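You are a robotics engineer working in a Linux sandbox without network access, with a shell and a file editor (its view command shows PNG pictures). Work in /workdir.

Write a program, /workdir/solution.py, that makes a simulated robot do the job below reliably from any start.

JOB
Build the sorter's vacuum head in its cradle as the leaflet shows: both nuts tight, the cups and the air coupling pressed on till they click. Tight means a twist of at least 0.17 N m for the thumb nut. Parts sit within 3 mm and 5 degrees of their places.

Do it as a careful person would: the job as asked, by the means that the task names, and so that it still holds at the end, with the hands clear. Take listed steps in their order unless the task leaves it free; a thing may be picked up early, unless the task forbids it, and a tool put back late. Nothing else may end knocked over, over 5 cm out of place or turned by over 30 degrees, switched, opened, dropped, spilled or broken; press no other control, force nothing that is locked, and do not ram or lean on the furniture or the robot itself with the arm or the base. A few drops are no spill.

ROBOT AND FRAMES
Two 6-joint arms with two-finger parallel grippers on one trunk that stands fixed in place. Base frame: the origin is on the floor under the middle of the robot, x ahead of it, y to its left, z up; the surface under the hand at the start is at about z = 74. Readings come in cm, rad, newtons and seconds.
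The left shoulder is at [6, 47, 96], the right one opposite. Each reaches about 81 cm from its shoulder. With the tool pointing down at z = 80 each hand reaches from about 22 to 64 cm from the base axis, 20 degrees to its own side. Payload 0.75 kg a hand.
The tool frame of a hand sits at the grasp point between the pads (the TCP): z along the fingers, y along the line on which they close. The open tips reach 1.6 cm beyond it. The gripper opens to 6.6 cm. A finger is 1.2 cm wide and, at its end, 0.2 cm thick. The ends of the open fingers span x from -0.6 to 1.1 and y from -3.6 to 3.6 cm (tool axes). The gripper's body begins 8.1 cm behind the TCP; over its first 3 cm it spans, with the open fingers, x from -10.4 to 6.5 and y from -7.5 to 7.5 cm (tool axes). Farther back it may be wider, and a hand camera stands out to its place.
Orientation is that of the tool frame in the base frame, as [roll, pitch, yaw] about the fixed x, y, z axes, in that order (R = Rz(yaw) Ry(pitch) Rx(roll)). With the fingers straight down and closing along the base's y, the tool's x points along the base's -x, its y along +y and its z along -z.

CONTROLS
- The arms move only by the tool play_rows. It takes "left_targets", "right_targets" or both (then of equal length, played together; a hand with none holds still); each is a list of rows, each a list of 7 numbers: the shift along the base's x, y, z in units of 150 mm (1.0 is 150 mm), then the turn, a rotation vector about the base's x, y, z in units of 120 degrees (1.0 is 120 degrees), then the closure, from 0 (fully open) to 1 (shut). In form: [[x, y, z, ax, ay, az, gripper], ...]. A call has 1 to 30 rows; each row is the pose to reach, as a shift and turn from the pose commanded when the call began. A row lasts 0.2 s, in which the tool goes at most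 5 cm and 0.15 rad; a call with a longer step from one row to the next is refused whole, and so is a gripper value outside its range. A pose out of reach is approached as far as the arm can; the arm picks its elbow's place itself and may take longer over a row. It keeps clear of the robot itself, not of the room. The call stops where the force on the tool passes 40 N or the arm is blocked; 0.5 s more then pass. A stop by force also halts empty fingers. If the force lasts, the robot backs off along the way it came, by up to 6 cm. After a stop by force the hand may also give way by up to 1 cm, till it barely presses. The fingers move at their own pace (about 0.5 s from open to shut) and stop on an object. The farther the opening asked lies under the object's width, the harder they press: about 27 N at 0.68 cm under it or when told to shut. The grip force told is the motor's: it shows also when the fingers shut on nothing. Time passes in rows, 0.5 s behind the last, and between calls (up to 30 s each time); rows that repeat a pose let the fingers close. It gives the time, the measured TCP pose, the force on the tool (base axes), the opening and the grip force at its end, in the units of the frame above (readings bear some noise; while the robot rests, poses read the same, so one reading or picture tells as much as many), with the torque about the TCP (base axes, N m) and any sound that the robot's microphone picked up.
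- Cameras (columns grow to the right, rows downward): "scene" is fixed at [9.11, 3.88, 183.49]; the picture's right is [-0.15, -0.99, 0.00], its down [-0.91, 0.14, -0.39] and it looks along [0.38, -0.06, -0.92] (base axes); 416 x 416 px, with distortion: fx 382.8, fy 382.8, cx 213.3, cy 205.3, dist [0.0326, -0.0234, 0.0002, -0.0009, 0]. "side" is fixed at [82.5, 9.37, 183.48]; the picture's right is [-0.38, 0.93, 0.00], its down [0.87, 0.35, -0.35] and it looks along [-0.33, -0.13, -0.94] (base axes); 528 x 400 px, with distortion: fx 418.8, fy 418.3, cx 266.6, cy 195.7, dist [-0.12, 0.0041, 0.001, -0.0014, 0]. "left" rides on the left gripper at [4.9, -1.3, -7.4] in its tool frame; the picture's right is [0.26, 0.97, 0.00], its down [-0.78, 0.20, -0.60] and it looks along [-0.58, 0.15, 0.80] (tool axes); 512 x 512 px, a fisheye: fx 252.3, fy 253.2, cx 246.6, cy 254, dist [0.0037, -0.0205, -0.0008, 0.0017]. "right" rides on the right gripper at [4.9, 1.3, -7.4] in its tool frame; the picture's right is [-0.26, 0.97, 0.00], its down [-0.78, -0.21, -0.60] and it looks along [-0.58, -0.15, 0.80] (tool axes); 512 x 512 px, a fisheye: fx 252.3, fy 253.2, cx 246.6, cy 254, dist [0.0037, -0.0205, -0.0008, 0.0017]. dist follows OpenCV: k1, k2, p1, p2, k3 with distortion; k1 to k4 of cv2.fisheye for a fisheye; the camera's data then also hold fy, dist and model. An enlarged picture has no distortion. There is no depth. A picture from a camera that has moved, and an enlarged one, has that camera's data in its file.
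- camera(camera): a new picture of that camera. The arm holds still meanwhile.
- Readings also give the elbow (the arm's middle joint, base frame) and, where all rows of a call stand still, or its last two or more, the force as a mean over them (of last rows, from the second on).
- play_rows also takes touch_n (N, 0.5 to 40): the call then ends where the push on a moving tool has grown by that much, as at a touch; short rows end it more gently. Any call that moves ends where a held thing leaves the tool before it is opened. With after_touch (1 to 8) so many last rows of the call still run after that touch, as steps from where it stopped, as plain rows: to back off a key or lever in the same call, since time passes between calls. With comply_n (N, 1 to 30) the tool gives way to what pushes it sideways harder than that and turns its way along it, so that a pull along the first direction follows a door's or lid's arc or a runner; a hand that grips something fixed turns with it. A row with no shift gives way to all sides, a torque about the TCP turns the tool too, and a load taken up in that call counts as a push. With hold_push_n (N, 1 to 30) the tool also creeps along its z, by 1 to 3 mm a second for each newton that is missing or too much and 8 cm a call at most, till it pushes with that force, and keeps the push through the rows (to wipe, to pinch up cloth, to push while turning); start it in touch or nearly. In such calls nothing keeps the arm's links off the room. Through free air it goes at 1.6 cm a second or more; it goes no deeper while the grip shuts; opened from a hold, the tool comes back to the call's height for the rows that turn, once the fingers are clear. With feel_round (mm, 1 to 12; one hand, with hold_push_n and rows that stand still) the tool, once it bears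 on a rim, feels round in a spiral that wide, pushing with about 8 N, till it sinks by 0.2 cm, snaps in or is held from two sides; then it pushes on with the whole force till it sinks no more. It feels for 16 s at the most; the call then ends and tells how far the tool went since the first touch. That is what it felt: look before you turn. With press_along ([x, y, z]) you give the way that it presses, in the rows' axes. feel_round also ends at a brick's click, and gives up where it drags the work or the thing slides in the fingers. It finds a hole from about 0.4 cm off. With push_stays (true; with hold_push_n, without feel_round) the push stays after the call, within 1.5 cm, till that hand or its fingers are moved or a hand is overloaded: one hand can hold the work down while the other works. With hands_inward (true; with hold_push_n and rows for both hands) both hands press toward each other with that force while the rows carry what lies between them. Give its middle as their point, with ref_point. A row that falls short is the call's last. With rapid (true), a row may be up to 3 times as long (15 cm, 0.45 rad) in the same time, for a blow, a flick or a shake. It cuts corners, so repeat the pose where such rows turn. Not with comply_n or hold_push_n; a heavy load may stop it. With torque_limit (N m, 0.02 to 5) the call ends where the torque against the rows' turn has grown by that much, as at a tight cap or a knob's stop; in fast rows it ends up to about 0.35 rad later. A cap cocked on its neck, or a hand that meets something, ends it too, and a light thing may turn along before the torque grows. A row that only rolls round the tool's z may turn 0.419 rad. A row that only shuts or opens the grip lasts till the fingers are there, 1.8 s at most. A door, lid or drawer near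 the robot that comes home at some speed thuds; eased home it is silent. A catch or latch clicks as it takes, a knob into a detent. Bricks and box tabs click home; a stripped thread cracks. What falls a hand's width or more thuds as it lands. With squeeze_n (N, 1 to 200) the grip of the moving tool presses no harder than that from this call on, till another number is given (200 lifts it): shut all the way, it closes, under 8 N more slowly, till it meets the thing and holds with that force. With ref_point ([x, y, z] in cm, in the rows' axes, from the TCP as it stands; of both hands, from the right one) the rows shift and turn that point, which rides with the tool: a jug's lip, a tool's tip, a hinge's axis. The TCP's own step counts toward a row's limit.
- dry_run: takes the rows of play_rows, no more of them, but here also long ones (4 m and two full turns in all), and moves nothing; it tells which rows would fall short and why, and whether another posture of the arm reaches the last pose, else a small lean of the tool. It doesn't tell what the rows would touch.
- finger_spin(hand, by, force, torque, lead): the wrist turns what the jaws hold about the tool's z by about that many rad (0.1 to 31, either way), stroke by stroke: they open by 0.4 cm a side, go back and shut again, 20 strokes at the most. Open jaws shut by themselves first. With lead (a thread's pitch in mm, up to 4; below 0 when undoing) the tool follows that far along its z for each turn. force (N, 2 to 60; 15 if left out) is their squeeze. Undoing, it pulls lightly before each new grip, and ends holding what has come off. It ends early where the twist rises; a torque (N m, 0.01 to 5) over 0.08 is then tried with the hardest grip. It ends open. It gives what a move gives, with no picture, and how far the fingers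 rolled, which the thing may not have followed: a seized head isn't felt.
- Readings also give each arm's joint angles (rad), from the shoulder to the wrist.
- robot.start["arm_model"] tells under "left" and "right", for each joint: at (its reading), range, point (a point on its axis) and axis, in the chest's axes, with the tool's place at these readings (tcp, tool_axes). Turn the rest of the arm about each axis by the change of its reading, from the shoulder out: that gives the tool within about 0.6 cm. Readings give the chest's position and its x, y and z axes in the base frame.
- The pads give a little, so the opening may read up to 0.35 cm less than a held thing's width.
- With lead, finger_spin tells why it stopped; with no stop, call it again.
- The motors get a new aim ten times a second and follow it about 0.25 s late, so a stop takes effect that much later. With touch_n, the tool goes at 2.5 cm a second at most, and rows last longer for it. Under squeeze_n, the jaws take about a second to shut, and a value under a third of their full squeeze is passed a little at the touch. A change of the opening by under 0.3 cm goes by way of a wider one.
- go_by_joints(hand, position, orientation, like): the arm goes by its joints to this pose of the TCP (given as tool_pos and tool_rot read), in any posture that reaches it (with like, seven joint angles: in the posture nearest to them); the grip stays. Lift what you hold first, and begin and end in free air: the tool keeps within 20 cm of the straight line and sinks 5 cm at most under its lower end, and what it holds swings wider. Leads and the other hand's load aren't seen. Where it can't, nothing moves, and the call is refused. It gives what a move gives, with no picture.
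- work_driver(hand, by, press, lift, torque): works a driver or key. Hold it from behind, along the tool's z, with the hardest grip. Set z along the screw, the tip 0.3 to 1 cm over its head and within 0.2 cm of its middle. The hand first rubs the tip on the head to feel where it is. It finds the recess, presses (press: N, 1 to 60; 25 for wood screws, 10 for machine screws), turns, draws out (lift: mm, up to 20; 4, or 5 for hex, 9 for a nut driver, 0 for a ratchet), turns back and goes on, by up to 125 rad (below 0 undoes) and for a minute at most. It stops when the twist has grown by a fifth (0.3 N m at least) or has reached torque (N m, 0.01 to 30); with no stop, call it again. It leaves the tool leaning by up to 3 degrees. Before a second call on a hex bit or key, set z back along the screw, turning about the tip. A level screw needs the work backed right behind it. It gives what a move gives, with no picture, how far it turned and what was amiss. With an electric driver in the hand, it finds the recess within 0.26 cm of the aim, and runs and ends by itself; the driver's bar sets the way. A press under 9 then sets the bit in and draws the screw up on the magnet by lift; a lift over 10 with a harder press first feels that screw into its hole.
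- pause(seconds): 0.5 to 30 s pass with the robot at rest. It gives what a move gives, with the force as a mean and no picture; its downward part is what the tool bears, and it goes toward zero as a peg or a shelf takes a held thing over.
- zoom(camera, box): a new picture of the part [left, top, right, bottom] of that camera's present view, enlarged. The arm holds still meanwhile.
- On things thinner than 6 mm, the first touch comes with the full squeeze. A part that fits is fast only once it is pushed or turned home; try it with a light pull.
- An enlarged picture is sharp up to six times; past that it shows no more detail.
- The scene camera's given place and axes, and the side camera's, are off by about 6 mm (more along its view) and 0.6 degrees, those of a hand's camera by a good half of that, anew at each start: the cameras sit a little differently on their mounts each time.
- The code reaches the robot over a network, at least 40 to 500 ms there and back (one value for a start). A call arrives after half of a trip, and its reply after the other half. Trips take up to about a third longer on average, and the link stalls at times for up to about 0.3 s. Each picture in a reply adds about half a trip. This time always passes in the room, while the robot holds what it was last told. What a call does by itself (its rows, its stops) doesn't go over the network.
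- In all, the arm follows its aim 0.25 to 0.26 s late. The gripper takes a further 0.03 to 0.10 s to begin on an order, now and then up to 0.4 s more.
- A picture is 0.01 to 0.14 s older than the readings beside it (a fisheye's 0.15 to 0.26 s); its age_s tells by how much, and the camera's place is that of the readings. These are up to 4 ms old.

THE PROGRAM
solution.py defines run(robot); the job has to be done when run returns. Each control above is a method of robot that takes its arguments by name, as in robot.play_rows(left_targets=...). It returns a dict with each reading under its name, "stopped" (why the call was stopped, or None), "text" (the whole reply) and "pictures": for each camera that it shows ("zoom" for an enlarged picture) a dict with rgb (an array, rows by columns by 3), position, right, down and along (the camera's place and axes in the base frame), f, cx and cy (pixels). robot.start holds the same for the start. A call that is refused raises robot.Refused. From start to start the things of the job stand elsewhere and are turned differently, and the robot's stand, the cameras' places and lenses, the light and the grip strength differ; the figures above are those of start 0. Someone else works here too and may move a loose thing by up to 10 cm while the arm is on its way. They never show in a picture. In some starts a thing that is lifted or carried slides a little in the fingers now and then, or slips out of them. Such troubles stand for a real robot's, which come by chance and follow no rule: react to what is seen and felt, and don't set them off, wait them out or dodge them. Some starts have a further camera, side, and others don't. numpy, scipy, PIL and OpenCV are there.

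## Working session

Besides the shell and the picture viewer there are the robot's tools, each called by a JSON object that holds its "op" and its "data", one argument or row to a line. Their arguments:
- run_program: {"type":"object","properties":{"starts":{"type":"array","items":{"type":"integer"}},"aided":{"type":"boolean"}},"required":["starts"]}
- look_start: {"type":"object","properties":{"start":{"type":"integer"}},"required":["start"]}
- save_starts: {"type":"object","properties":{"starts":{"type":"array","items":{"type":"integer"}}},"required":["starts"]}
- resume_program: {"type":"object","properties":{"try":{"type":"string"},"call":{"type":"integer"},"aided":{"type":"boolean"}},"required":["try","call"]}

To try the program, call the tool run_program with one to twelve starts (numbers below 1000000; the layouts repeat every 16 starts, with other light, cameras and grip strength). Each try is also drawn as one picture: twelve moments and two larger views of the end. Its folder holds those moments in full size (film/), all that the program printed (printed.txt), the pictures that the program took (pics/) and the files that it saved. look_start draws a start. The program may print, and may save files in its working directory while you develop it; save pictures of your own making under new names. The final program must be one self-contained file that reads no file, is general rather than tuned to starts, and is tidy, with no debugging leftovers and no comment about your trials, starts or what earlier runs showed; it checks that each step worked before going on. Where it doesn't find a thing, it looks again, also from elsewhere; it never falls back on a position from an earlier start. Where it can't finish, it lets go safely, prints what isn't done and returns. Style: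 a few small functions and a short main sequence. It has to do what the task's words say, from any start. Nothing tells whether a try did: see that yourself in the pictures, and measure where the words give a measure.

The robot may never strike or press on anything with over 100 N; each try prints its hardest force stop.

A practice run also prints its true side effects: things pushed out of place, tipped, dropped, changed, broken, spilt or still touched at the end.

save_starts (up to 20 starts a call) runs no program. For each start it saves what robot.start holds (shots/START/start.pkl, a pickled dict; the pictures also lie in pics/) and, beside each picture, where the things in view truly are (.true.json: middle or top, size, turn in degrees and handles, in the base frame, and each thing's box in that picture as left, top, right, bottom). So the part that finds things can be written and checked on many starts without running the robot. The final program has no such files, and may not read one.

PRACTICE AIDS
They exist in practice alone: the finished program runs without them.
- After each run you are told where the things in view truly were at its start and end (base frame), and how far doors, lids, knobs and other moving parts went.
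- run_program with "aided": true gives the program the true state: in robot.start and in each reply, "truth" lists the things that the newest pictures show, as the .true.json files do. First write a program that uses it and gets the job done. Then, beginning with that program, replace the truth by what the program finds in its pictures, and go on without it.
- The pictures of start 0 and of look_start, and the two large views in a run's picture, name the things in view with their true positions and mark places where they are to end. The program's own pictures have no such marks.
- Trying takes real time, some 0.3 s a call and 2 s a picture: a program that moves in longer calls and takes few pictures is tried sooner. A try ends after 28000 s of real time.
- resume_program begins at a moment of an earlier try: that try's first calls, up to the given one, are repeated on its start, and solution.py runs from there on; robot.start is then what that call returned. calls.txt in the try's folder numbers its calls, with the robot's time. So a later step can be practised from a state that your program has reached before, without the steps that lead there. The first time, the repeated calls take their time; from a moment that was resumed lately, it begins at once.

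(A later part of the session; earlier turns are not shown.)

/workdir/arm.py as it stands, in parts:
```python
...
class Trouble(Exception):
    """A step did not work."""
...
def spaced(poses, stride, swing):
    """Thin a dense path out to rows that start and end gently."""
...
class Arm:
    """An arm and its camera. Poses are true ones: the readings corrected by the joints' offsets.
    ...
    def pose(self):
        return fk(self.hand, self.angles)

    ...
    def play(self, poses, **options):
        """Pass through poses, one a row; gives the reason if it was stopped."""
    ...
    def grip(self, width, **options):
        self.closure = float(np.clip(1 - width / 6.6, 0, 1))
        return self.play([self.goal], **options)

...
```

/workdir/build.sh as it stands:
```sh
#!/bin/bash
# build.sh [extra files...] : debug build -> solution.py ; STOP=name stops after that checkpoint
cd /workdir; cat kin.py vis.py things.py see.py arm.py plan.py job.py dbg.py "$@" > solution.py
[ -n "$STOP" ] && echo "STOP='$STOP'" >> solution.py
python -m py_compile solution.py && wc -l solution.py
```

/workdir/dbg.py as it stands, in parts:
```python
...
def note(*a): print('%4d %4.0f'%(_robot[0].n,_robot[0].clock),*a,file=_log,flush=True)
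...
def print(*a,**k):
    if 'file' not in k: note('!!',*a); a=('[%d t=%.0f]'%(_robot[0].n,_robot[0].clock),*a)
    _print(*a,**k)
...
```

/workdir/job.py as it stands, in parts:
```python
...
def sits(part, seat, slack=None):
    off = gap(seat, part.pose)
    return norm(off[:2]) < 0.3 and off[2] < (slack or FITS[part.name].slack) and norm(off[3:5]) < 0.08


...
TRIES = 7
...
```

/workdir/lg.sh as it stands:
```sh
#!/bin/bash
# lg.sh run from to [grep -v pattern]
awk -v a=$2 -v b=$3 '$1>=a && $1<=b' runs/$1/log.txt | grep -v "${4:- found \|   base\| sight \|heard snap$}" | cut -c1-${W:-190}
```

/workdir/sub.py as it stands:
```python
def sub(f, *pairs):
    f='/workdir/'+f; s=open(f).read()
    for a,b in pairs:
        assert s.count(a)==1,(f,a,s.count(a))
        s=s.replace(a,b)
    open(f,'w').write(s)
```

{"op": "run_program", "data": {
  "starts": [40,41,42,43,44,45,46,47,48,49,50,51]
}}

```text
start 40: the program ran to its end; ended at 1008 s after 583 calls; force stops 0; side effects: none; picture: runs/044_start40/film.png
truly, at the start (base frame, cm): manifold block middle [41.1, 41.1, 76.4], turned -115.0 degrees; brass stem middle [63.0, -23.0, 77.3], turned -90.0 degrees; brass stem middle [63.0, -27.5, 77.3], turned -90.0 degrees; brass stem middle [63.0, -32.0, 77.3], turned -90.0 degrees; brass stem middle [63.0, -36.5, 77.3], turned -90.0 degrees; keeper plate middle [63.0, 33.0, 75.8], turned -90.0 degrees; suction cup middle [70.3, -14.9, 75.3], turned 39.0 degrees; suction cup middle [48.8, -9.3, 75.3], turned 112.0 degrees; suction cup middle [40.3, -10.3, 75.3], turned -46.0 degrees; suction cup middle [43.7, -46.8, 75.3], turned -179.0 degrees; thumb nut middle [46.1, -39.0, 75.1], turned -25.0 degrees; thumb nut middle [67.8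, -36.8, 75.1], turned 169.0 degrees; air coupling middle [45.7, -32.9, 76.1], turned -176.0 degrees
truly, at the end (base frame, cm): manifold block middle [59.1, 0.0, 77.6], turned -90.0 degrees; brass stem middle [57.1, 2.3, 78.9], turned -35.0 degrees; brass stem middle [57.1, -2.3, 78.9], turned -56.0 degrees; brass stem middle [57.1, -6.9, 78.9], turned -64.0 degrees; brass stem middle [57.1, 6.9, 78.9], turned -124.0 degrees; keeper plate middle [57.0, 0.0, 78.0], turned -90.0 degrees; suction cup middle [57.1, -6.9, 81.9], turned 69.0 degrees; suction cup middle [57.1, 2.3, 81.9], turned -159.0 degrees; suction cup middle [57.1, 6.9, 81.9], turned -26.0 degrees; suction cup middle [57.1, -2.3, 81.9], turned 62.0 degrees; thumb nut middle [57.1, 11.8, 79.4], turned 16.0 degrees; thumb nut middle [57.1, -11.8, 79.4], turned 15.0 degrees; air coupling middle [61.5, 0.0, 78.8], turned 73.0 degrees
[579 t=994] The vacuum head is built.

start 41: the program ran to its end; ended at 1303 s after 650 calls; force stops 0; side effects: none; picture: runs/044_start41/film.png
truly, at the start (base frame, cm): manifold block middle [44.5, 35.7, 76.4], turned 111.0 degrees; brass stem middle [63.0, -23.0, 77.3], turned -90.0 degrees; brass stem middle [63.0, -27.5, 77.3], turned -90.0 degrees; brass stem middle [63.0, -32.0, 77.3], turned -90.0 degrees; brass stem middle [63.0, -36.5, 77.3], turned -90.0 degrees; keeper plate middle [63.0, 33.0, 75.8], turned -90.0 degrees; suction cup middle [35.5, -6.2, 75.3], turned 61.0 degrees; suction cup middle [46.8, -3.7, 75.3], turned 88.0 degrees; suction cup middle [53.2, -35.3, 75.3], turned -106.0 degrees; suction cup middle [41.6, -41.1, 75.3], turned 59.0 degrees; thumb nut middle [53.4, -29.1, 75.1], turned -128.0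 degrees; thumb nut middle [68.7, -30.8, 75.1], turned -141.0 degrees; air coupling middle [75.2, -27.3, 76.1], turned 165.0 degrees
truly, at the end (base frame, cm): manifold block middle [59.1, 0.0, 77.6], turned -90.0 degrees; brass stem middle [57.1, -6.8, 78.9], turned -81.0 degrees; brass stem middle [57.1, -2.2, 78.9], turned -58.0 degrees; brass stem middle [57.1, 2.4, 78.9], turned -125.0 degrees; brass stem middle [57.1, 6.9, 78.9], turned -124.0 degrees; keeper plate middle [57.0, 0.1, 78.0], turned -90.0 degrees; suction cup middle [57.1, 6.9, 81.9], turned 81.0 degrees; suction cup middle [57.1, -2.2, 81.9], turned 66.0 degrees; suction cup middle [57.1, -6.8, 81.9], turned -107.0 degrees; suction cup middle [57.1, 2.4, 81.9], turned -63.0 degrees; thumb nut middle [57.1, 11.8, 79.4], turned -145.0 degrees; thumb nut middle [57.1, -11.8, 79.4], turned -161.0 degrees; air coupling middle [61.5, 0.0, 78.8], turned 176.0 degrees
[71 t=135] the left arm did not get there: stopped in row 1 (left hand): the held thing left the tool; the commanded pose is now the measured one; trying again
[647 t=1288] The vacuum head is built.

start 42: the program ran to its end; ended at 1069 s after 563 calls; force stops 0; side effects: none; picture: runs/044_start42/film.png
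truly, at the start (base frame, cm): manifold block middle [43.6, 28.2, 76.4], turned -86.0 degrees; brass stem middle [63.0, -23.0, 77.3], turned -90.0 degrees; brass stem middle [63.0, -27.5, 77.3], turned -90.0 degrees; brass stem middle [63.0, -32.0, 77.3], turned -90.0 degrees; brass stem middle [63.0, -36.5, 77.3], turned -90.0 degrees; keeper plate middle [63.0, 33.0, 75.8], turned -90.0 degrees; suction cup middle [36.2, -15.4, 75.3], turned 95.0 degrees; suction cup middle [50.7, 2.2, 75.3], turned 87.0 degrees; suction cup middle [40.6, -4.5, 75.3], turned 146.0 degrees; suction cup middle [53.4, -24.9, 75.3], turned -172.0 degrees; thumb nut middle [46.8, -2.7, 75.1], turned -95.0 degrees; thumb nut middle [75.8, -27.7, 75.1], turned -164.0 degrees; air coupling middle [42.5, -39.0, 76.1], turned 16.0 degrees
truly, at the end (base frame, cm): manifold block middle [59.0, 0.0, 77.6], turned -90.0 degrees; brass stem middle [57.1, 6.9, 78.9], turned -7.0 degrees; brass stem middle [57.1, 2.3, 78.9], turned 2.0 degrees; brass stem middle [57.1, -2.3, 78.9], turned -36.0 degrees; brass stem middle [57.0, -6.8, 78.9], turned -57.0 degrees; keeper plate middle [57.1, 0.0, 78.0], turned -90.0 degrees; suction cup middle [57.0, -6.8, 81.9], turned -65.0 degrees; suction cup middle [57.1, 2.3, 81.9], turned 117.0 degrees; suction cup middle [57.1, 6.9, 81.9], turned 156.0 degrees; suction cup middle [57.1, -2.3, 81.9], turned -120.0 degrees; thumb nut middle [57.1, 11.9, 79.4], turned -115.0 degrees; thumb nut middle [57.0, -11.7, 79.4], turned 140.0 degrees; air coupling middle [61.4, 0.0, 78.8], turned 160.0 degrees
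[560 t=1054] The vacuum head is built.

start 43: the program ran to its end; ended at 1114 s after 649 calls; force stops 0; side effects: none; picture: runs/044_start43/film.png
truly, at the start (base frame, cm): manifold block middle [41.1, 28.7, 76.4], turned 134.0 degrees; brass stem middle [63.0, -23.0, 77.3], turned -90.0 degrees; brass stem middle [63.0, -27.5, 77.3], turned -90.0 degrees; brass stem middle [63.0, -32.0, 77.3], turned -90.0 degrees; brass stem middle [63.0, -36.5, 77.3], turned -90.0 degrees; keeper plate middle [63.0, 33.0, 75.8], turned -90.0 degrees; suction cup middle [68.3, -32.7, 75.3], turned -43.0 degrees; suction cup middle [42.1, 3.9, 75.3], turned 33.0 degrees; suction cup middle [40.0, -16.9, 75.3], turned -156.0 degrees; suction cup middle [56.8, -19.2, 75.3], turned -36.0 degrees; thumb nut middle [32.8, -22.2, 75.1], turned 40.0 degrees; thumb nut middle [74.9, -36.2, 75.1], turned 114.0 degrees; air coupling middle [46.9, -8.3, 76.1], turned -12.0 degrees
truly, at the end (base frame, cm): manifold block middle [59.1, 0.1, 77.6], turned -90.0 degrees; brass stem middle [57.1, 6.9, 78.9], turned -11.0 degrees; brass stem middle [57.1, 2.3, 78.9], turned -1.0 degrees; brass stem middle [57.1, -2.3, 78.9], turned -55.0 degrees; brass stem middle [57.1, -6.9, 78.9], turned -56.0 degrees; keeper plate middle [57.1, 0.0, 78.0], turned -90.0 degrees; suction cup middle [57.1, 2.3, 81.9], turned 8.0 degrees; suction cup middle [57.1, 6.9, 81.9], turned 42.0 degrees; suction cup middle [57.1, -6.9, 81.9], turned 55.0 degrees; suction cup middle [57.1, -2.3, 81.9], turned -65.0 degrees; thumb nut middle [57.1, 11.9, 79.4], turned 43.0 degrees; thumb nut middle [57.1, -11.7, 79.4], turned 61.0 degrees; air coupling middle [61.5, 0.1, 78.8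], turned 27.0 degrees
[646 t=1100] The vacuum head is built.

start 44: the program ran to its end; ended at 1167 s after 658 calls; force stops 1, the hardest at 40 N; side effects: none; picture: runs/044_start44/film.png
truly, at the start (base frame, cm): manifold block middle [38.8, 40.4, 76.4], turned 24.0 degrees; brass stem middle [63.0, -23.0, 77.3], turned -90.0 degrees; brass stem middle [63.0, -27.5, 77.3], turned -90.0 degrees; brass stem middle [63.0, -32.0, 77.3], turned -90.0 degrees; brass stem middle [63.0, -36.5, 77.3], turned -90.0 degrees; keeper plate middle [63.0, 33.0, 75.8], turned -90.0 degrees; suction cup middle [44.5, -36.9, 75.3], turned -28.0 degrees; suction cup middle [52.2, -32.8, 75.3], turned 84.0 degrees; suction cup middle [72.9, -40.6, 75.3], turned 78.0 degrees; suction cup middle [73.7, -47.1, 75.3], turned -66.0 degrees; thumb nut middle [45.1, -8.4, 75.1], turned 136.0 degrees; thumb nut middle [54.3, -25.8, 75.1], turned -144.0 degrees; air coupling middle [58.5, -19.1, 76.1], turned 110.0 degrees
truly, at the end (base frame, cm): manifold block middle [59.0, -0.1, 77.6], turned -90.0 degrees; brass stem middle [57.0, 6.8, 78.9], turned -12.0 degrees; brass stem middle [57.0, 2.2, 78.9], turned 8.0 degrees; brass stem middle [57.0, -2.4, 78.9], turned -35.0 degrees; brass stem middle [57.0, -7.0, 78.9], turned -59.0 degrees; keeper plate middle [57.0, -0.1, 78.0], turned -90.0 degrees; suction cup middle [57.0, -7.0, 81.9], turned -158.0 degrees; suction cup middle [57.0, -2.4, 81.9], turned -113.0 degrees; suction cup middle [57.0, 6.8, 81.9], turned 158.0 degrees; suction cup middle [57.0, 2.2, 81.9], turned -5.0 degrees; thumb nut middle [56.9, 11.7, 79.4], turned 125.0 degrees; thumb nut middle [57.1, -11.9, 79.4], turned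 167.0 degrees; air coupling middle [61.4, 0.0, 78.8], turned 169.0 degrees
[571 t=1014] the right arm did not get there: stopped in row 3 (right hand): the force on the tool passed its limit at 40 N (the readings are from after the stop); the commanded pose is now the measured one; trying again
[654 t=1152] The vacuum head is built.

start 45: the program ran to its end; ended at 1109 s after 614 calls; force stops 0; side effects: none; picture: runs/044_start45/film.png
truly, at the start (base frame, cm): manifold block middle [42.1, 20.3, 76.4], turned 4.0 degrees; brass stem middle [63.0, -23.0, 77.3], turned -90.0 degrees; brass stem middle [63.0, -27.5, 77.3], turned -90.0 degrees; brass stem middle [63.0, -32.0, 77.3], turned -90.0 degrees; brass stem middle [63.0, -36.5, 77.3], turned -90.0 degrees; keeper plate middle [63.0, 33.0, 75.8], turned -90.0 degrees; suction cup middle [40.0, -21.7, 75.3], turned -165.0 degrees; suction cup middle [58.6, -45.2, 75.3], turned 58.0 degrees; suction cup middle [38.4, -47.8, 75.3], turned -23.0 degrees; suction cup middle [49.0, -46.2, 75.3], turned -165.0 degrees; thumb nut middle [55.8, -35.1, 75.1], turned -23.0 degrees; thumb nut middle [50.7, -37.1, 75.1], turned -31.0 degrees; air coupling middle [47.7, -12.1, 76.1], turned -100.0 degrees
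truly, at the end (base frame, cm): manifold block middle [59.0, 0.0, 77.6], turned -90.0 degrees; brass stem middle [57.0, 6.9, 78.9], turned -12.0 degrees; brass stem middle [57.0, 2.3, 78.9], turned 7.0 degrees; brass stem middle [57.0, -2.3, 78.9], turned -54.0 degrees; brass stem middle [57.0, -6.9, 78.9], turned -56.0 degrees; keeper plate middle [57.0, 0.0, 78.0], turned -90.0 degrees; suction cup middle [57.0, 6.9, 81.9], turned -25.0 degrees; suction cup middle [57.0, -2.3, 81.9], turned 58.0 degrees; suction cup middle [57.0, -6.9, 81.9], turned -142.0 degrees; suction cup middle [57.0, 2.3, 81.9], turned 5.0 degrees; thumb nut middle [57.0, -11.8, 79.4], turned -46.0 degrees; thumb nut middle [57.1, 11.8, 79.4], turned -18.0 degrees; air coupling middle [61.4, 0.0, 78.8], turned -12.0 degrees
[610 t=1094] The vacuum head is built.

start 46: the program ran to its end; ended at 1118 s after 559 calls; force stops 0; side effects: none; picture: runs/044_start46/film.png
truly, at the start (base frame, cm): manifold block middle [39.6, 22.7, 76.4], turned -136.0 degrees; brass stem middle [63.0, -23.0, 77.3], turned -90.0 degrees; brass stem middle [63.0, -27.5, 77.3], turned -90.0 degrees; brass stem middle [63.0, -32.0, 77.3], turned -90.0 degrees; brass stem middle [63.0, -36.5, 77.3], turned -90.0 degrees; keeper plate middle [63.0, 33.0, 75.8], turned -90.0 degrees; suction cup middle [45.7, -48.5, 75.3], turned 15.0 degrees; suction cup middle [65.0, -13.7, 75.3], turned -78.0 degrees; suction cup middle [40.6, 6.9, 75.3], turned -76.0 degrees; suction cup middle [36.9, -39.2, 75.3], turned 80.0 degrees; thumb nut middle [47.3, -11.5, 75.1], turned -161.0 degrees; thumb nut middle [45.3, -38.1, 75.1], turned -73.0 degrees; air coupling middle [38.5, -11.2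, 76.1], turned 47.0 degrees
truly, at the end (base frame, cm): manifold block middle [59.1, 0.0, 77.6], turned -90.0 degrees; brass stem middle [57.1, 2.3, 78.9], turned -35.0 degrees; brass stem middle [57.1, -2.2, 78.9], turned -56.0 degrees; brass stem middle [57.1, -6.8, 78.9], turned -56.0 degrees; brass stem middle [57.1, 6.9, 78.9], turned -123.0 degrees; keeper plate middle [57.0, 0.0, 78.0], turned -90.0 degrees; suction cup middle [57.1, 2.3, 81.9], turned 175.0 degrees; suction cup middle [57.1, -6.8, 81.9], turned -58.0 degrees; suction cup middle [57.1, 6.9, 81.9], turned -66.0 degrees; suction cup middle [57.1, -2.2, 81.9], turned -11.0 degrees; thumb nut middle [57.1, 11.8, 79.4], turned -145.0 degrees; thumb nut middle [57.1, -11.8, 79.4], turned -127.0 degrees; air coupling middle [61.5, 0.0, 78.8], turned 47.0 degrees
[556 t=1102] The vacuum head is built.

start 47: the program ran to its end; ended at 1077 s after 637 calls; force stops 0; side effects: none; picture: runs/044_start47/film.png
truly, at the start (base frame, cm): manifold block middle [37.8, 20.3, 76.4], turned 78.0 degrees; brass stem middle [63.0, -23.0, 77.3], turned -90.0 degrees; brass stem middle [63.0, -27.5, 77.3], turned -90.0 degrees; brass stem middle [63.0, -32.0, 77.3], turned -90.0 degrees; brass stem middle [63.0, -36.5, 77.3], turned -90.0 degrees; keeper plate middle [63.0, 33.0, 75.8], turned -90.0 degrees; suction cup middle [74.2, -36.8, 75.3], turned -5.0 degrees; suction cup middle [48.9, -8.3, 75.3], turned -128.0 degrees; suction cup middle [65.1, -10.8, 75.3], turned -42.0 degrees; suction cup middle [34.8, -18.7, 75.3], turned 26.0 degrees; thumb nut middle [44.7, -41.1, 75.1], turned -114.0 degrees; thumb nut middle [48.9, 8.6, 75.1], turned -87.0 degrees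; air coupling middle [48.3, -30.7, 76.1], turned 37.0 degrees
truly, at the end (base frame, cm): manifold block middle [59.0, 0.0, 77.6], turned -90.0 degrees; brass stem middle [57.0, -6.8, 78.9], turned -79.0 degrees; brass stem middle [57.0, -2.3, 78.9], turned -56.0 degrees; brass stem middle [57.0, 2.3, 78.9], turned -128.0 degrees; brass stem middle [57.1, 6.9, 78.9], turned -124.0 degrees; keeper plate middle [57.0, 0.0, 78.0], turned -90.0 degrees; suction cup middle [57.0, 2.3, 81.9], turned 25.0 degrees; suction cup middle [57.1, 6.9, 81.9], turned -116.0 degrees; suction cup middle [57.0, -6.8, 81.9], turned 17.0 degrees; suction cup middle [57.0, -2.3, 81.9], turned -134.0 degrees; thumb nut middle [57.0, -11.8, 79.4], turned -165.0 degrees; thumb nut middle [57.1, 11.8, 79.4], turned -110.0 degrees; air coupling middle [61.4, 0.0, 78.8], turned -74.0 degrees
[634 t=1063] The vacuum head is built.

start 48: the program ran to its end; ended at 1121 s after 568 calls; force stops 0; side effects: none; picture: runs/044_start48/film.png
truly, at the start (base frame, cm): manifold block middle [41.1, 28.8, 76.4], turned -159.0 degrees; brass stem middle [63.0, -23.0, 77.3], turned -90.0 degrees; brass stem middle [63.0, -27.5, 77.3], turned -90.0 degrees; brass stem middle [63.0, -32.0, 77.3], turned -90.0 degrees; brass stem middle [63.0, -36.5, 77.3], turned -90.0 degrees; keeper plate middle [63.0, 33.0, 75.8], turned -90.0 degrees; suction cup middle [48.9, -31.8, 75.3], turned -180.0 degrees; suction cup middle [42.6, -8.8, 75.3], turned -57.0 degrees; suction cup middle [68.4, -46.1, 75.3], turned 12.0 degrees; suction cup middle [57.4, -23.7, 75.3], turned 107.0 degrees; thumb nut middle [72.1, -34.2, 75.1], turned 6.0 degrees; thumb nut middle [50.8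, 10.0, 75.1], turned 170.0 degrees; air coupling middle [43.0, -30.0, 76.1], turned 42.0 degrees
truly, at the end (base frame, cm): manifold block middle [59.0, 0.0, 77.6], turned -90.0 degrees; brass stem middle [57.1, 6.8, 78.9], turned -8.0 degrees; brass stem middle [57.0, 2.2, 78.9], turned -37.0 degrees; brass stem middle [57.0, -2.3, 78.9], turned -57.0 degrees; brass stem middle [57.0, -6.9, 78.9], turned -58.0 degrees; keeper plate middle [57.0, -0.1, 78.0], turned -90.0 degrees; suction cup middle [57.0, -6.9, 81.9], turned 37.0 degrees; suction cup middle [57.1, 6.8, 81.9], turned -37.0 degrees; suction cup middle [57.0, 2.2, 81.9], turned 83.0 degrees; suction cup middle [57.0, -2.3, 81.9], turned 144.0 degrees; thumb nut middle [57.0, -11.8, 79.4], turned 0.0 degrees; thumb nut middle [57.1, 11.8, 79.4], turned 81.0 degrees; air coupling middle [61.4, 0.0, 78.8], turned -178.0 degrees
[564 t=1104] The vacuum head is built.

start 49: the program ran to its end; ended at 1100 s after 616 calls; force stops 0; side effects: none; picture: runs/044_start49/film.png
truly, at the start (base frame, cm): manifold block middle [38.5, 10.1, 76.4], turned -155.0 degrees; brass stem middle [63.0, -23.0, 77.3], turned -90.0 degrees; brass stem middle [63.0, -27.5, 77.3], turned -90.0 degrees; brass stem middle [63.0, -32.0, 77.3], turned -90.0 degrees; brass stem middle [63.0, -36.5, 77.3], turned -90.0 degrees; keeper plate middle [63.0, 33.0, 75.8], turned -90.0 degrees; suction cup middle [67.9, -15.8, 75.3], turned -117.0 degrees; suction cup middle [48.8, -10.1, 75.3], turned -94.0 degrees; suction cup middle [60.0, -47.9, 75.3], turned -33.0 degrees; suction cup middle [72.5, -28.1, 75.3], turned -12.0 degrees; thumb nut middle [41.8, -21.5, 75.1], turned -39.0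 degrees; thumb nut middle [42.4, -10.4, 75.1], turned -20.0 degrees; air coupling middle [31.7, -29.0, 76.1], turned 118.0 degrees
truly, at the end (base frame, cm): manifold block middle [59.1, 0.1, 77.6], turned -90.0 degrees; brass stem middle [57.1, -6.9, 78.9], turned -79.0 degrees; brass stem middle [57.1, -2.3, 78.9], turned -62.0 degrees; brass stem middle [57.1, 2.3, 78.9], turned -130.0 degrees; brass stem middle [57.1, 6.9, 78.9], turned -124.0 degrees; keeper plate middle [57.0, 0.0, 78.0], turned -90.0 degrees; suction cup middle [57.1, -2.3, 81.9], turned -109.0 degrees; suction cup middle [57.1, 6.9, 81.9], turned -62.0 degrees; suction cup middle [57.1, -6.9, 81.9], turned -2.0 degrees; suction cup middle [57.1, 2.3, 81.9], turned 18.0 degrees; thumb nut middle [57.1, -11.7, 79.4], turned 115.0 degrees; thumb nut middle [57.1, 11.9, 79.4], turned -18.0 degrees; air coupling middle [61.5, 0.1, 78.8], turned -62.0 degrees
[233 t=408] the fingers missed the keeper; trying again
[613 t=1086] The vacuum head is built.

start 50: the program ran to its end; ended at 1036 s after 589 calls; force stops 0; side effects: none; picture: runs/044_start50/film.png
truly, at the start (base frame, cm): manifold block middle [47.0, 9.8, 76.4], turned -110.0 degrees; brass stem middle [63.0, -23.0, 77.3], turned -90.0 degrees; brass stem middle [63.0, -27.5, 77.3], turned -90.0 degrees; brass stem middle [63.0, -32.0, 77.3], turned -90.0 degrees; brass stem middle [63.0, -36.5, 77.3], turned -90.0 degrees; keeper plate middle [63.0, 33.0, 75.8], turned -90.0 degrees; suction cup middle [38.0, -9.0, 75.3], turned -85.0 degrees; suction cup middle [44.8, -44.5, 75.3], turned -17.0 degrees; suction cup middle [38.9, -26.4, 75.3], turned 99.0 degrees; suction cup middle [42.4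, -18.0, 75.3], turned 173.0 degrees; thumb nut middle [55.2, -45.4, 75.1], turned 47.0 degrees; thumb nut middle [56.3, -19.9, 75.1], turned -180.0 degrees; air coupling middle [56.2, -25.2, 76.1], turned 108.0 degrees
truly, at the end (base frame, cm): manifold block middle [59.1, 0.1, 77.6], turned -90.0 degrees; brass stem middle [57.1, 6.9, 78.9], turned -10.0 degrees; brass stem middle [57.1, 2.4, 78.9], turned -38.0 degrees; brass stem middle [57.1, -2.2, 78.9], turned -43.0 degrees; brass stem middle [57.1, -6.8, 78.9], turned -68.0 degrees; keeper plate middle [57.1, 0.0, 78.0], turned -90.0 degrees; suction cup middle [57.1, 6.9, 81.9], turned -65.0 degrees; suction cup middle [57.1, -2.2, 81.9], turned 143.0 degrees; suction cup middle [57.1, -6.8, 81.9], turned -61.0 degrees; suction cup middle [57.1, 2.4, 81.9], turned -48.0 degrees; thumb nut middle [57.1, 11.9, 79.4], turned -67.0 degrees; thumb nut middle [57.1, -11.7, 79.4], turned 112.0 degrees; air coupling middle [61.5, 0.1, 78.8], turned -142.0 degrees
[585 t=1021] The vacuum head is built.

start 51: the program ran to its end; ended at 1255 s after 632 calls; force stops 0; side effects: none; picture: runs/044_start51/film.png
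truly, at the start (base frame, cm): manifold block middle [42.4, 31.0, 76.4], turned -66.0 degrees; brass stem middle [63.0, -23.0, 77.3], turned -90.0 degrees; brass stem middle [63.0, -27.5, 77.3], turned -90.0 degrees; brass stem middle [63.0, -32.0, 77.3], turned -90.0 degrees; brass stem middle [63.0, -36.5, 77.3], turned -90.0 degrees; keeper plate middle [63.0, 33.0, 75.8], turned -90.0 degrees; suction cup middle [42.4, -5.2, 75.3], turned 123.0 degrees; suction cup middle [69.0, -16.0, 75.3], turned -117.0 degrees; suction cup middle [51.1, -1.8, 75.3], turned -162.0 degrees; suction cup middle [55.3, -42.3, 75.3], turned 101.0 degrees; thumb nut middle [55.6, -31.5, 75.1], turned -156.0 degrees; thumb nut middle [44.5, -42.0, 75.1], turned -74.0 degrees; air coupling middle [63.6, -49.9, 76.1], turned 63.0 degrees
truly, at the end (base frame, cm): manifold block middle [59.1, 0.1, 77.6], turned -90.0 degrees; brass stem middle [57.1, 7.0, 78.9], turned -2.0 degrees; brass stem middle [57.1, 2.4, 78.9], turned 10.0 degrees; brass stem middle [57.1, -2.2, 78.9], turned -56.0 degrees; brass stem middle [57.1, -6.8, 78.9], turned -56.0 degrees; keeper plate middle [57.0, 0.0, 78.0], turned -90.0 degrees; suction cup middle [57.1, 7.0, 81.9], turned 152.0 degrees; suction cup middle [57.1, 2.4, 81.9], turned -117.0 degrees; suction cup middle [57.1, -6.8, 81.9], turned -123.0 degrees; suction cup middle [57.1, -2.2, 81.9], turned 0.0 degrees; thumb nut middle [57.1, 11.9, 79.4], turned -125.0 degrees; thumb nut middle [57.1, -11.7, 79.4], turned -99.0 degrees; air coupling middle [61.5, 0.1, 78.8], turned 172.0 degrees
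[56 t=110] the left arm did not get there: stopped in row 9 (left hand): the held thing left the tool; the commanded pose is now the measured one; trying again
[628 t=1239] The vacuum head is built.
```

```bash
cd /workdir && mkdir -p keep/s044 && cp kin.py vis.py things.py see.py arm.py plan.py job.py dbg.py keep/s044/ && W=170 ./lg.sh 044_start44 545 612; python cl.py 044_start44 560 575; echo; W=170 ./lg.sh 044_start49 222 275
```

```text
 547  956 seated cup 0.87 [0.01 0.01 -0.02 | 0.1 0.1 0.0]
 547  956 == done cup real 1638
 547  956 route cup [ 52.3 -33.1  74. ] right tilt 30 [ 24.  59.  55. -17.  91. 147.] -> [56.63 -2.67 80.54] [41. 55. 49. -1. 46.  2.] True 2.3
 551  970 inspect cup [-0.61 -0.07 -0.19 | 0.1 0.4 0.0] 0.99^ 0.93^ 0.26L 0.25L 0.24L
 555  976 down r [-0.20 -0.03 -0.18 | 0.0 0.5 0.1] F [-7 -2  2] w 4.29 
 556  978 shut r [-0.18 -0.10 -0.27 | -0.1 0.5 0.1] F [-6 -2  3] w 2.47 
 562  993 line_up 0.83 [-0.02 0.06 -0.35 | -0.5 0.9 0.0]
 564  997 near r [-0.17 -0.19 -0.08 | -0.1 0.1 0.2] F [-12   2   0] w 2.47 
 566 1007 pressed r [0.67 0.01 -0.12 | 0.2 -2.8 1.2] F [10  0 -1] w 2.43 went: [0.11, 0.33, -1.0] / stopped in row 3 (right): SANK
 568 1010 harder r [1.56 -0.05 -0.39 | 0.1 -5.6 1.9] F [-6  0  1] w 2.39 
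 571 1014 !! the right arm did not get there: stopped in row 3 (right hand): the force on the tool passed its limit at 40 N (the readings are from after the stop); the co
 576 1026 put r [-0.17 -0.42 -0.48 | -0.9 0.4 -0.2] F [-3 -5  3] w 2.39 
 586 1048 seated cup 0.11 [0.04 -0.09 -0.03 | -0.8 1.0 -0.0]
 606 1060 route cup [38.8 -0.8 74. ] right tilt 30 [ 61.  45.  84. -37.  33.  70.] -> [56.63 -2.67 80.54] [41. 55. 49. -1. 46.  2.] True 2.2
 609 1072 inspect cup [-0.15 0.29 -0.01 | 0.2 -0.3 -0.0] 1.04^ 0.98^ 0.22L 0.22L 0.21L
560 pl l 24 [ 23.25 -41.5  -14.64  -3.   -15.97 -58.58   0.  ]  [42.6 25.8 84.4  3.9 50.5  4.1] [44.47, 10.27, 91.26] [-6.  5.  1.] 6.57 
563 pl r 3 [ 0.45  1.   -0.75  1.56 -0.83 -0.29  1.  ]  [40.  50.5 52.2  3.1 44.2  0.9] [56.93, -3.27, 87.18] [-8. -8.  1.] 2.47 
564 pl r 3 [ 0.23  0.65 -1.73 -0.11 -0.03  0.25  1.  ]  [40.1 53.3 50.3  3.6 43.4  0.3] [57.18, -2.76, 85.37] [-10.  -6.   0.] 2.47 
565 pl r 3 [-0.18 -0.28 -0.57 -0.44  0.67 -0.06  1.  ] {'hold_push_n': 14, 'feel_round': 3} [40.2 54.3 52.2  4.  38.1 -0.1] [57.58, -2.36, 83.95] [-6. -5.  0.] 2.43 stopped in row 3 (right hand): it sank and bears again, or is held fro
566 go r 0   [40.1 54.3 52.2  4.6 37.6 -1. ] [57.65, -2.26, 83.97] [ 8.  6. -1.] 2.43 
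567 pl r 9 [-0.23 -0.2  -1.55 -0.82  0.97 -0.01  1.  ] {'hold_push_n': 19} [40.  55.1 52.6  4.9 33.8 -1.6] [58.27, -1.85, 83.61] [-4. -3. 18.] 2.39 
568 go r 0   [39.9 55.  52.6  5.6 33.8 -2.7] [58.3, -1.9, 83.72] [-5. -4.  1.] 2.39 
569 pl r 4 [-0.05  0.11  5.92  0.9  -0.94  0.39  1.  ]  [39.9 54.6 51.3  5.1 39.  -2.1] [57.64, -2.33, 84.06] [ 14.  11. -17.] 2.39 
570 pl r 3 [-1.45 -2.69 -0.32 -4.21  4.85 -1.25  1.  ]  [40.  54.  50.9  5.1 40.7 -1.5] [57.41, -2.41, 84.63] [-8. -7.  1.] 2.39 stopped in row 3 (right hand): the force on the tool passed its limit 
571 go r 0   [40.  54.1 50.8  5.1 40.6 -1.6] [57.47, -2.36, 84.67] [ 3.  3. -2.] 2.39 
572 pl l 24 [-23.25  41.5   14.64   3.    15.97  58.58   0.  ]  [-20.9 -41.  122.7   4.   93.1   2.5] [21.73, 51.49, 106.99] [3. 0. 3.] 6.57 
573 pl r 3 [ 0.01  0.11  4.56  0.86 -0.94  0.29  1.  ]  [39.9 51.8 49.3  5.2 44.3 -2. ] [57.36, -2.34, 87.7] [ 1.  1. -4.] 2.39 
574 pl r 9 [-18.69   2.8   -7.15  -1.42   6.15 -20.89   1.  ]  [ 60.9  39.7  82.8 -29.2  35.5  63.5] [38.84, 0.31, 81.94] [ 4.  9. -4.] 2.39 
575 pl r 3 [-0.19 -0.39 -5.78 -1.71  0.98 -0.2   1.  ]  [ 60.9  43.9  83.4 -33.3  31.5  68.5] [38.83, 0.2, 78.01] [-0.  1.  2.] 2.39 

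 225  393 seated keeper 0.83 [0.02 0.07 0.04 | -4.6 -0.3 0.0]
 225  393 route keeper [56.97  0.61 77.79] left tilt 34 [ -27.   66.   39.  -34.   67. -107.] -> [56.9   0.63 77.75] [ -28.   61.   47.  -34.   59. -104.] True 5.1
 228  402 inspect keeper [0.07 -0.14 0.08 | 0.1 -0.0 -0.0] 1.02^ 0.00^ 0.00^ 0.00^ 0.00^
 232  407 down l [0.07 0.11 -0.33 | 0.2 0.1 0.2] F [ 4 -2  2] w 4.39 
 233  408 shut l [-0.02 0.07 -0.38 | -0.3 0.2 -0.0] F [ 8 -3  7] w 3.64 
 233  408 !! the fingers missed the keeper; trying again
 243  431 seated keeper 0.93 [0.07 0.03 -0.11 | 1.4 -0.1 -0.1]
 263  443 == done keeper real 600
 263  443 route nut [ 42.4 -10.   74. ] left tilt 30 [-57.  62.  48.  -2.  39.   4.] -> [56.86 12.43 78.84] [-35.  44.  75.   5.  31.  -9.] True 2.1
 266  457 inspect nut [-0.01 0.03 -0.05 | 0.7 0.2 0.0] 1.05^ 0.99^ 0.43L 0.41L 0.41L
 270  463 down l [-0.28 0.33 -0.73 | 1.0 0.6 -0.2] F [-7  9  3] w 3.9 
 271  464 shut l [-0.15 0.20 -0.68 | 0.9 0.3 -0.2] F [-8 11  2] w 2.37 
```

```bash
cd /workdir && for f in runs/04[1234]_*/log.txt runs/036_*/log.txt; do grep -B2 -A1 " harder " $f | grep -v "near\|base\|line_up" | cut -c1-120 | sed "s|^|${f:5:11} |"; done | head -70; W=170 ./lg.sh 044_start49 210 225
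```

```text
041_start31  562  941 pressed r [-0.10 -0.10 -0.19 | 0.3 -1.4 -0.6] F [5 0 0] w 2.52 went: [0.1, -0.07, -1.31] / stopped in row 3 (r
041_start31  563  944 heard snap
041_start31  564  944 harder r [0.65 -0.01 -0.34 | 0.8 -3.4 -1.0] F [ 4 -1  3] w 2.47 heard: snap
044_start44  566 1007 pressed r [0.67 0.01 -0.12 | 0.2 -2.8 1.2] F [10  0 -1] w 2.43 went: [0.11, 0.33, -1.0] / stopped in row 3 (ri
044_start44  568 1010 harder r [1.56 -0.05 -0.39 | 0.1 -5.6 1.9] F [-6  0  1] w 2.39 
044_start44  571 1014 !! the right arm did not get there: stopped in row 3 (right hand): the force on the tool passed its limit at 4
 210  368 shut l [0.62 -0.05 0.48 | -0.1 -1.8 0.3] F [5 0 3] w 2.94 
 215  380 line_up 0.92 [0.02 -0.38 -0.17 | 0.6 0.3 -2.1]
 217  383 near l [-0.13 0.07 -0.06 | -0.0 0.2 0.3] F [-12  -2   0] w 2.94 
 219  388 pressed l [0.10 -0.12 0.16 | -0.8 -1.0 -0.3] F [-11  -3   2] w 2.94 
 225  393 seated keeper 0.83 [0.02 0.07 0.04 | -4.6 -0.3 0.0]
 225  393 route keeper [56.97  0.61 77.79] left tilt 34 [ -27.   66.   39.  -34.   67. -107.] -> [56.9   0.63 77.75] [ -28.   61.   47.  -34.   59. -104.] True 5.1
```

```bash
cd /workdir && grep -h " seated " runs/04[1234]_*/log.txt runs/036_*/log.txt | python -c "
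import sys,re,numpy as np,collections
np.set_printoptions(precision=2,suppress=True,linewidth=170)
D=collections.defaultdict(list)
for l in sys.stdin:
    m=re.search(r'seated (\w+) (\S+) \[(.*) \| (.*)\]',l)
    v=np.array((m.group(3)+' '+m.group(4)).split(),float)
    if float(m.group(2))>0.61: D[m.group(1)+('_up' if m.group(1)=='nut' and v[2]>0.3 else '')].append([np.hypot(*v[:2]),v[2],np.hypot(*v[3:5])])
for k,v in sorted(D.items()):
    v=np.sort(np.array(v),axis=0); print(k,len(v),'xy',v[-5:,0],'z',v[:2,1],v[-5:,1],'tilt',v[-6:,2])
"; grep -h "firm" runs/044_*/log.txt | cut -c1-120 | tail -50
```

```text
block 53 xy [0.11 0.11 0.11 0.11 0.14] z [-0.05 -0.04] [0.02 0.02 0.02 0.02 0.03] tilt [0.32 0.32 0.32 0.32 0.32 0.41]
coupling 52 xy [0.11 0.15 0.16 0.19 0.19] z [-0.13 -0.12] [-0.07 -0.07 -0.07 -0.07 -0.06] tilt [1.97 2.24 2.73 2.83 3.41 3.45]
cup 150 xy [0.04 0.05 0.05 0.08 0.14] z [-0.03 -0.03] [0.03 0.03 0.04 0.04 0.05] tilt [0.72 0.73 0.76 1.1  1.8  2.  ]
keeper 40 xy [0.07 0.08 0.08 0.08 0.1 ] z [-0.11 -0.09] [0.12 0.12 0.14 0.14 0.19] tilt [2.82 3.82 3.93 4.13 4.21 4.61]
nut 76 xy [0.05 0.05 0.05 0.06 0.06] z [-0.1 -0.1] [-0.03 -0.03 -0.03 -0.03 -0.01] tilt [0.72 0.81 0.81 0.98 1.02 1.03]
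nut_up 74 xy [0.06 0.06 0.06 0.07 0.07] z [0.46 0.49] [0.56 0.56 0.57 0.59 0.63] tilt [0.98 1.02 1.02 1.1  1.21 1.25]
stem 197 xy [0.06 0.06 0.06 0.06 0.07] z [-0.01 -0.01] [0.07 0.07 0.08 0.08 0.09] tilt [0.85 0.85 0.85 0.91 0.98 1.14]
 353  606 firm [0.31 0.33 0.41 0.42 0.25 0.14 0.19 0.26 0.26 0.27 0.45 0.3  0.44]
 474  819 firm [0.17 0.19 0.26 0.26 0.29 0.42 0.45 0.42]
 414  834 firm [0.26 0.21 0.29 0.34 0.3  0.37 0.37 0.4  0.4  0.36 0.33 0.41 0.42 0.33]
 543 1083 firm [0.22 0.24 0.28 0.32 0.4  0.35 0.44 0.37 0.43 0.36 0.35 0.44]
 335  638 firm [ 0.26  0.29  0.23  0.2   0.16  0.17  0.03 -0.    0.22  0.31  0.39  0.41  0.44  0.5 ]
 457  872 firm [0.12 0.14 0.21 0.16 0.21 0.27 0.3  0.34 0.35 0.44 0.42 0.46]
 365  632 firm [0.1  0.18 0.14 0.24 0.31 0.29 0.32 0.22 0.23 0.13 0.04 0.17 0.14 0.14]
 387  656 firm [0.08 0.16 0.26 0.26 0.37 0.42 0.38 0.4  0.4  0.42 0.35 0.11 0.2  0.19]
 522  905 firm [0.13 0.15 0.2  0.23 0.31 0.3  0.31 0.16 0.32 0.34 0.05 0.11 0.18]
 544  930 firm [0.11 0.1  0.13 0.24 0.32 0.38 0.43 0.43 0.37 0.39 0.38 0.34 0.29 0.31]
 352  627 firm [0.21 0.3  0.32 0.27 0.33 0.39 0.38 0.39 0.43 0.49 0.41 0.49]
 479  849 firm [0.27 0.37 0.3  0.35 0.34 0.34 0.24 0.21 0.22 0.14 0.1  0.1  0.05 0.2 ]
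 492  863 firm [0.38 0.48 0.44 0.4  0.48]
 360  653 firm [0.15 0.22 0.25 0.24 0.23 0.29 0.31 0.3  0.31 0.35 0.41 0.48 0.37 0.4 ]
 483  869 firm [0.18 0.15 0.16 0.26 0.24 0.28 0.29 0.3  0.32 0.36 0.35 0.35 0.44 0.47]
 505  894 firm [ 0.35  0.25  0.24  0.21  0.27  0.26  0.17  0.07  0.08 -0.07  0.12  0.26  0.32  0.35]
 332  665 firm [0.13 0.18 0.25 0.36 0.41 0.41 0.38 0.48 0.5  0.43]
 452  899 firm [0.16 0.24 0.31 0.26 0.3  0.32 0.35 0.44 0.44 0.34 0.45]
 375  639 firm [0.12 0.04 0.08 0.03 0.08 0.18 0.29 0.34 0.3  0.35 0.46 0.52 0.48]
 438  724 firm [0.07 0.11 0.09 0.08 0.11 0.08 0.06 0.15 0.1  0.14 0.13 0.11 0.1  0.08]
 524  873 firm [0.27 0.19 0.31 0.29 0.38 0.39 0.42 0.37 0.46 0.44 0.37 0.38 0.4  0.26]
 337  663 firm [0.24 0.3  0.29 0.33 0.39 0.31 0.45 0.49 0.5 ]
 460  908 firm [0.06 0.09 0.16 0.15 0.19 0.23 0.24 0.34 0.33 0.34 0.36 0.43 0.43 0.46]
 387  686 firm [0.15 0.18 0.16 0.13 0.08 0.11 0.22 0.31 0.35 0.36 0.4  0.41 0.36 0.38]
 511  908 firm [0.27 0.37 0.34 0.48 0.43 0.5 ]
 358  621 firm [0.3  0.38 0.23 0.06 0.17 0.18 0.31 0.4  0.42 0.43 0.26 0.49]
 477  830 firm [0.22 0.35 0.4  0.48 0.49 0.53]
 377  756 firm [0.25 0.32 0.32 0.42 0.41 0.43 0.43]
 504 1009 firm [ 0.31  0.33  0.24  0.21  0.22  0.2   0.16  0.09  0.15 -0.04  0.07  0.22  0.36  0.37]
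 526 1038 firm [0.38 0.37 0.4  0.39 0.33 0.42 0.37 0.33 0.15 0.22 0.26 0.34 0.37 0.42]
```

```bash
cd /workdir && cat drop.py; grep -l crack runs/*/log.txt; for f in runs/040_*/printed.txt; do echo $f; cut -c1-130 $f | tail -4; done; python - <<'E'
from sub import sub
sub('job.py',("and norm(off[3:5]) < 0.08","and norm(off[3:5]) < 0.12"))
E
for s in 41 51; do W=170 ./lg.sh 044_start$s 45 150 " found \(cup\|nut\|stem\|coup\|keep\)\|   base\| sight \|heard snap$\|down l\|shut l\|near l\|furnish" | sed '/== done block/q'; done
```

```text
# debug: let the block fall on purpose
def start_number(robot):
    return min(range(32),key=lambda s:norm(np.subtract(pickle.load(open('/workdir/shots/%d/start.pkl'%s,'rb'))['pictures']['scene']['position'],robot.start['pictures']['scene']['position'])))
_bring=bring; _dropped=[0]
DROPS={2:(-3,0,0),3:(-7,8,-20),4:(-1.2,1,3),8:(-5,2,-5),10:(-3.8,0,0),14:(-9,10,-40),1:(-2.3,5,-8)}
def bring(arm,pose,things):
    if arm.cargo.name=='block' and not _dropped[0] and pose[0,3]>52:
        _dropped[0]=1; key=start_number(_robot[0])
        x,y,a=DROPS[key]; c=_bench[0].things[0].pose
        _bring(arm,frame([c[0,3]+x,c[1,3]+y,pose[2,3]],rz(np.radians(a))@c[:3,:3]),things); note('DROP',key,x,y,a)
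        arm.grip(5); arm.grip(0); raise Trouble('dropped on purpose')
    _bring(arm,pose,things)
runs/040_start1/printed.txt
[55 t=117] the block slipped out of the fingers; trying again
runs/040_start10/printed.txt
[58 t=95] dropped on purpose; trying again
[91 t=141] no way to take the block to its place; trying again
[120 t=194] no way to take the block to its place; trying again
[167 t=290] The vacuum head is not finished: no way to take the block to its place.
runs/040_start2/printed.txt
[57 t=92] dropped on purpose; trying again
[106 t=185] the fingers missed the block; trying again
[136 t=220] no way to take the block to its place; trying again
runs/040_start4/printed.txt
[57 t=103] dropped on purpose; trying again
  46   78 found block [46.5  37.75 74.  ] 0.90 up 1.0 yaw 111
  46   78 == done setup real 132
  46   78 route block [46.5  37.75 74.  ] left tilt 0 [-13.  32. 104.   0.  44.  56.] -> [33. 12. 74.] [-52.  35.  97.  -0.  48. -82.] False 6.2
  48   96 inspect block [-0.38 -0.49 -0.11 | 0.1 -0.2 0.8] 0.99^ 0.93^
  57  113 put l [-0.09 0.09 0.01 | 0.0 0.1 -0.4] F [-3  5  4] w 3.55 
  61  118 route block [33. 12. 74.] left tilt 40 [-33.  49.  83. -37.  73. -45.] -> [57.23  0.99 75.67] [ -31.   68.   39.  -40.   56. -102.] True 4.5
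  63  121 inspect block [0.00 0.06 -0.00 | -0.0 0.1 -0.2] 0.96^ 0.96^ 0.96^ 0.96^ 0.96^
  71  135 !! the left arm did not get there: stopped in row 1 (left hand): the held thing left the tool; the commanded pose is now the measured one; trying again
  80  157 seated block 0.39 [-0.14 0.19 0.15 | 0.4 -0.1 -0.0]
 100  170 found block [32.75 13.   74.  ] 0.87 up 1.0 yaw -153
 100  170 route block [32.75 13.   74.  ] left tilt 40 [-33.  49.  83. -35.  74. -42.] -> [57.23  0.99 75.67] [ -31.   68.   39.  -40.   56. -102.] True 4.6
 102  190 inspect block [0.18 -0.70 -0.01 | -0.1 0.1 1.4] 0.98^ 0.92^
 112  209 line_up 0.89 [0.03 0.02 -0.08 | 0.3 0.0 -0.4]
 116  217 pressed l [0.18 -0.00 -0.35 | -0.0 -0.4 -0.2] F [-11  -3  -4] w 3.59 
 122  223 seated block 0.92 [0.04 -0.04 -0.03 | 0.4 -0.1 0.0]
 122  223 == done block real 306
  46   78 found block [40.5  29.75 74.  ] 0.91 up 1.0 yaw -66
  46   78 == done setup real 129
  46   78 route block [40.5  29.75 74.  ] left tilt 40 [ -5.  27. 135. -97.  34. -28.] -> [57.14 -0.39 75.8 ] [ -32.   67.   40.  -40.   52. -100.] True 4.7
  48   96 inspect block [0.48 0.32 -0.05 | 0.1 0.1 -0.6] 1.00^ 0.94^
  56  110 !! the left arm did not get there: stopped in row 9 (left hand): the held thing left the tool; the commanded pose is now the measured one; trying again
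  65  132 seated block 0.40 [-0.04 0.17 0.15 | 0.1 -0.1 -0.0]
  85  145 found block [44.75 27.   74.  ] 0.92 up 1.0 yaw -72
  85  145 route block [44.75 27.   74.  ] left tilt 40 [ -8.  32. 122. -81.  36. -43.] -> [57.14 -0.39 75.8 ] [ -32.   67.   40.  -40.   52. -100.] True 4.5
  87  163 inspect block [0.58 0.21 -0.05 | 0.2 0.0 -1.2] 1.01^ 0.95^
  97  182 line_up 0.92 [-0.01 0.01 -0.08 | 0.0 -0.1 -0.3]
 101  190 pressed l [0.07 0.22 -0.34 | -0.2 -1.1 0.1] F [ 1  2 -5] w 3.58 
 107  195 seated block 0.94 [-0.08 -0.06 0.00 | 0.3 -0.1 -0.0]
 107  195 == done block real 275
```

```bash
cd /workdir && cat > drop3.py <<'E'

# debug: a part is let fall in mid-motion
_dropped=set(); _rng=[None]; _bring=bring; _at=[None]
def bring(arm,pose,things):
    if _rng[0] is None: _rng[0]=np.random.default_rng(int(abs(_robot[0].start['pictures']['scene']['position'][0])*1000)+SEED)
    name=arm.cargo.name
    if name in WHICH and name not in _dropped and (pose[0,3]>52 or _rng[0].uniform()<0.3):
        _dropped.add(name); _at[0]=_rng[0].uniform(*SPAN)
    _bring(arm,pose,things)
_follow=Arm.follow
def _follow2(s,path,stride):
    if _at[0] is None: return _follow(s,path,stride)
    rows=spaced(path,stride,0.1); n=max(int(_at[0]*len(rows)),1); note('DROP',s.cargo.name,'%.2f'%_at[0],(rows[n-1]@s.held)[:3,3]); _at[0]=None
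    rows=rows[:n+2]
    if len(rows)>8: s.play(rows[:-8]); rows=rows[-8:]
    r=s.robot
    class Opener:
        Refused=r.Refused
        def __getattr__(_,k): return getattr(r,k)
        def play_rows(_,**kw):
            for row in kw[s.hand+'_targets'][-2:]: row[6]=max(0,1-(s.width+1)/6.6)
            return r.play_rows(**kw)
    s.robot=Opener(); s.play(rows); s.robot=r; s.grip(0); raise Trouble('dropped on purpose')
Arm.follow=_follow2
SEED=0; TRIES=5; WHICH=('block',); SPAN=(0.1,1)
E
STOP=block ./build.sh drop3.py
```

```text
1630 solution.py
```

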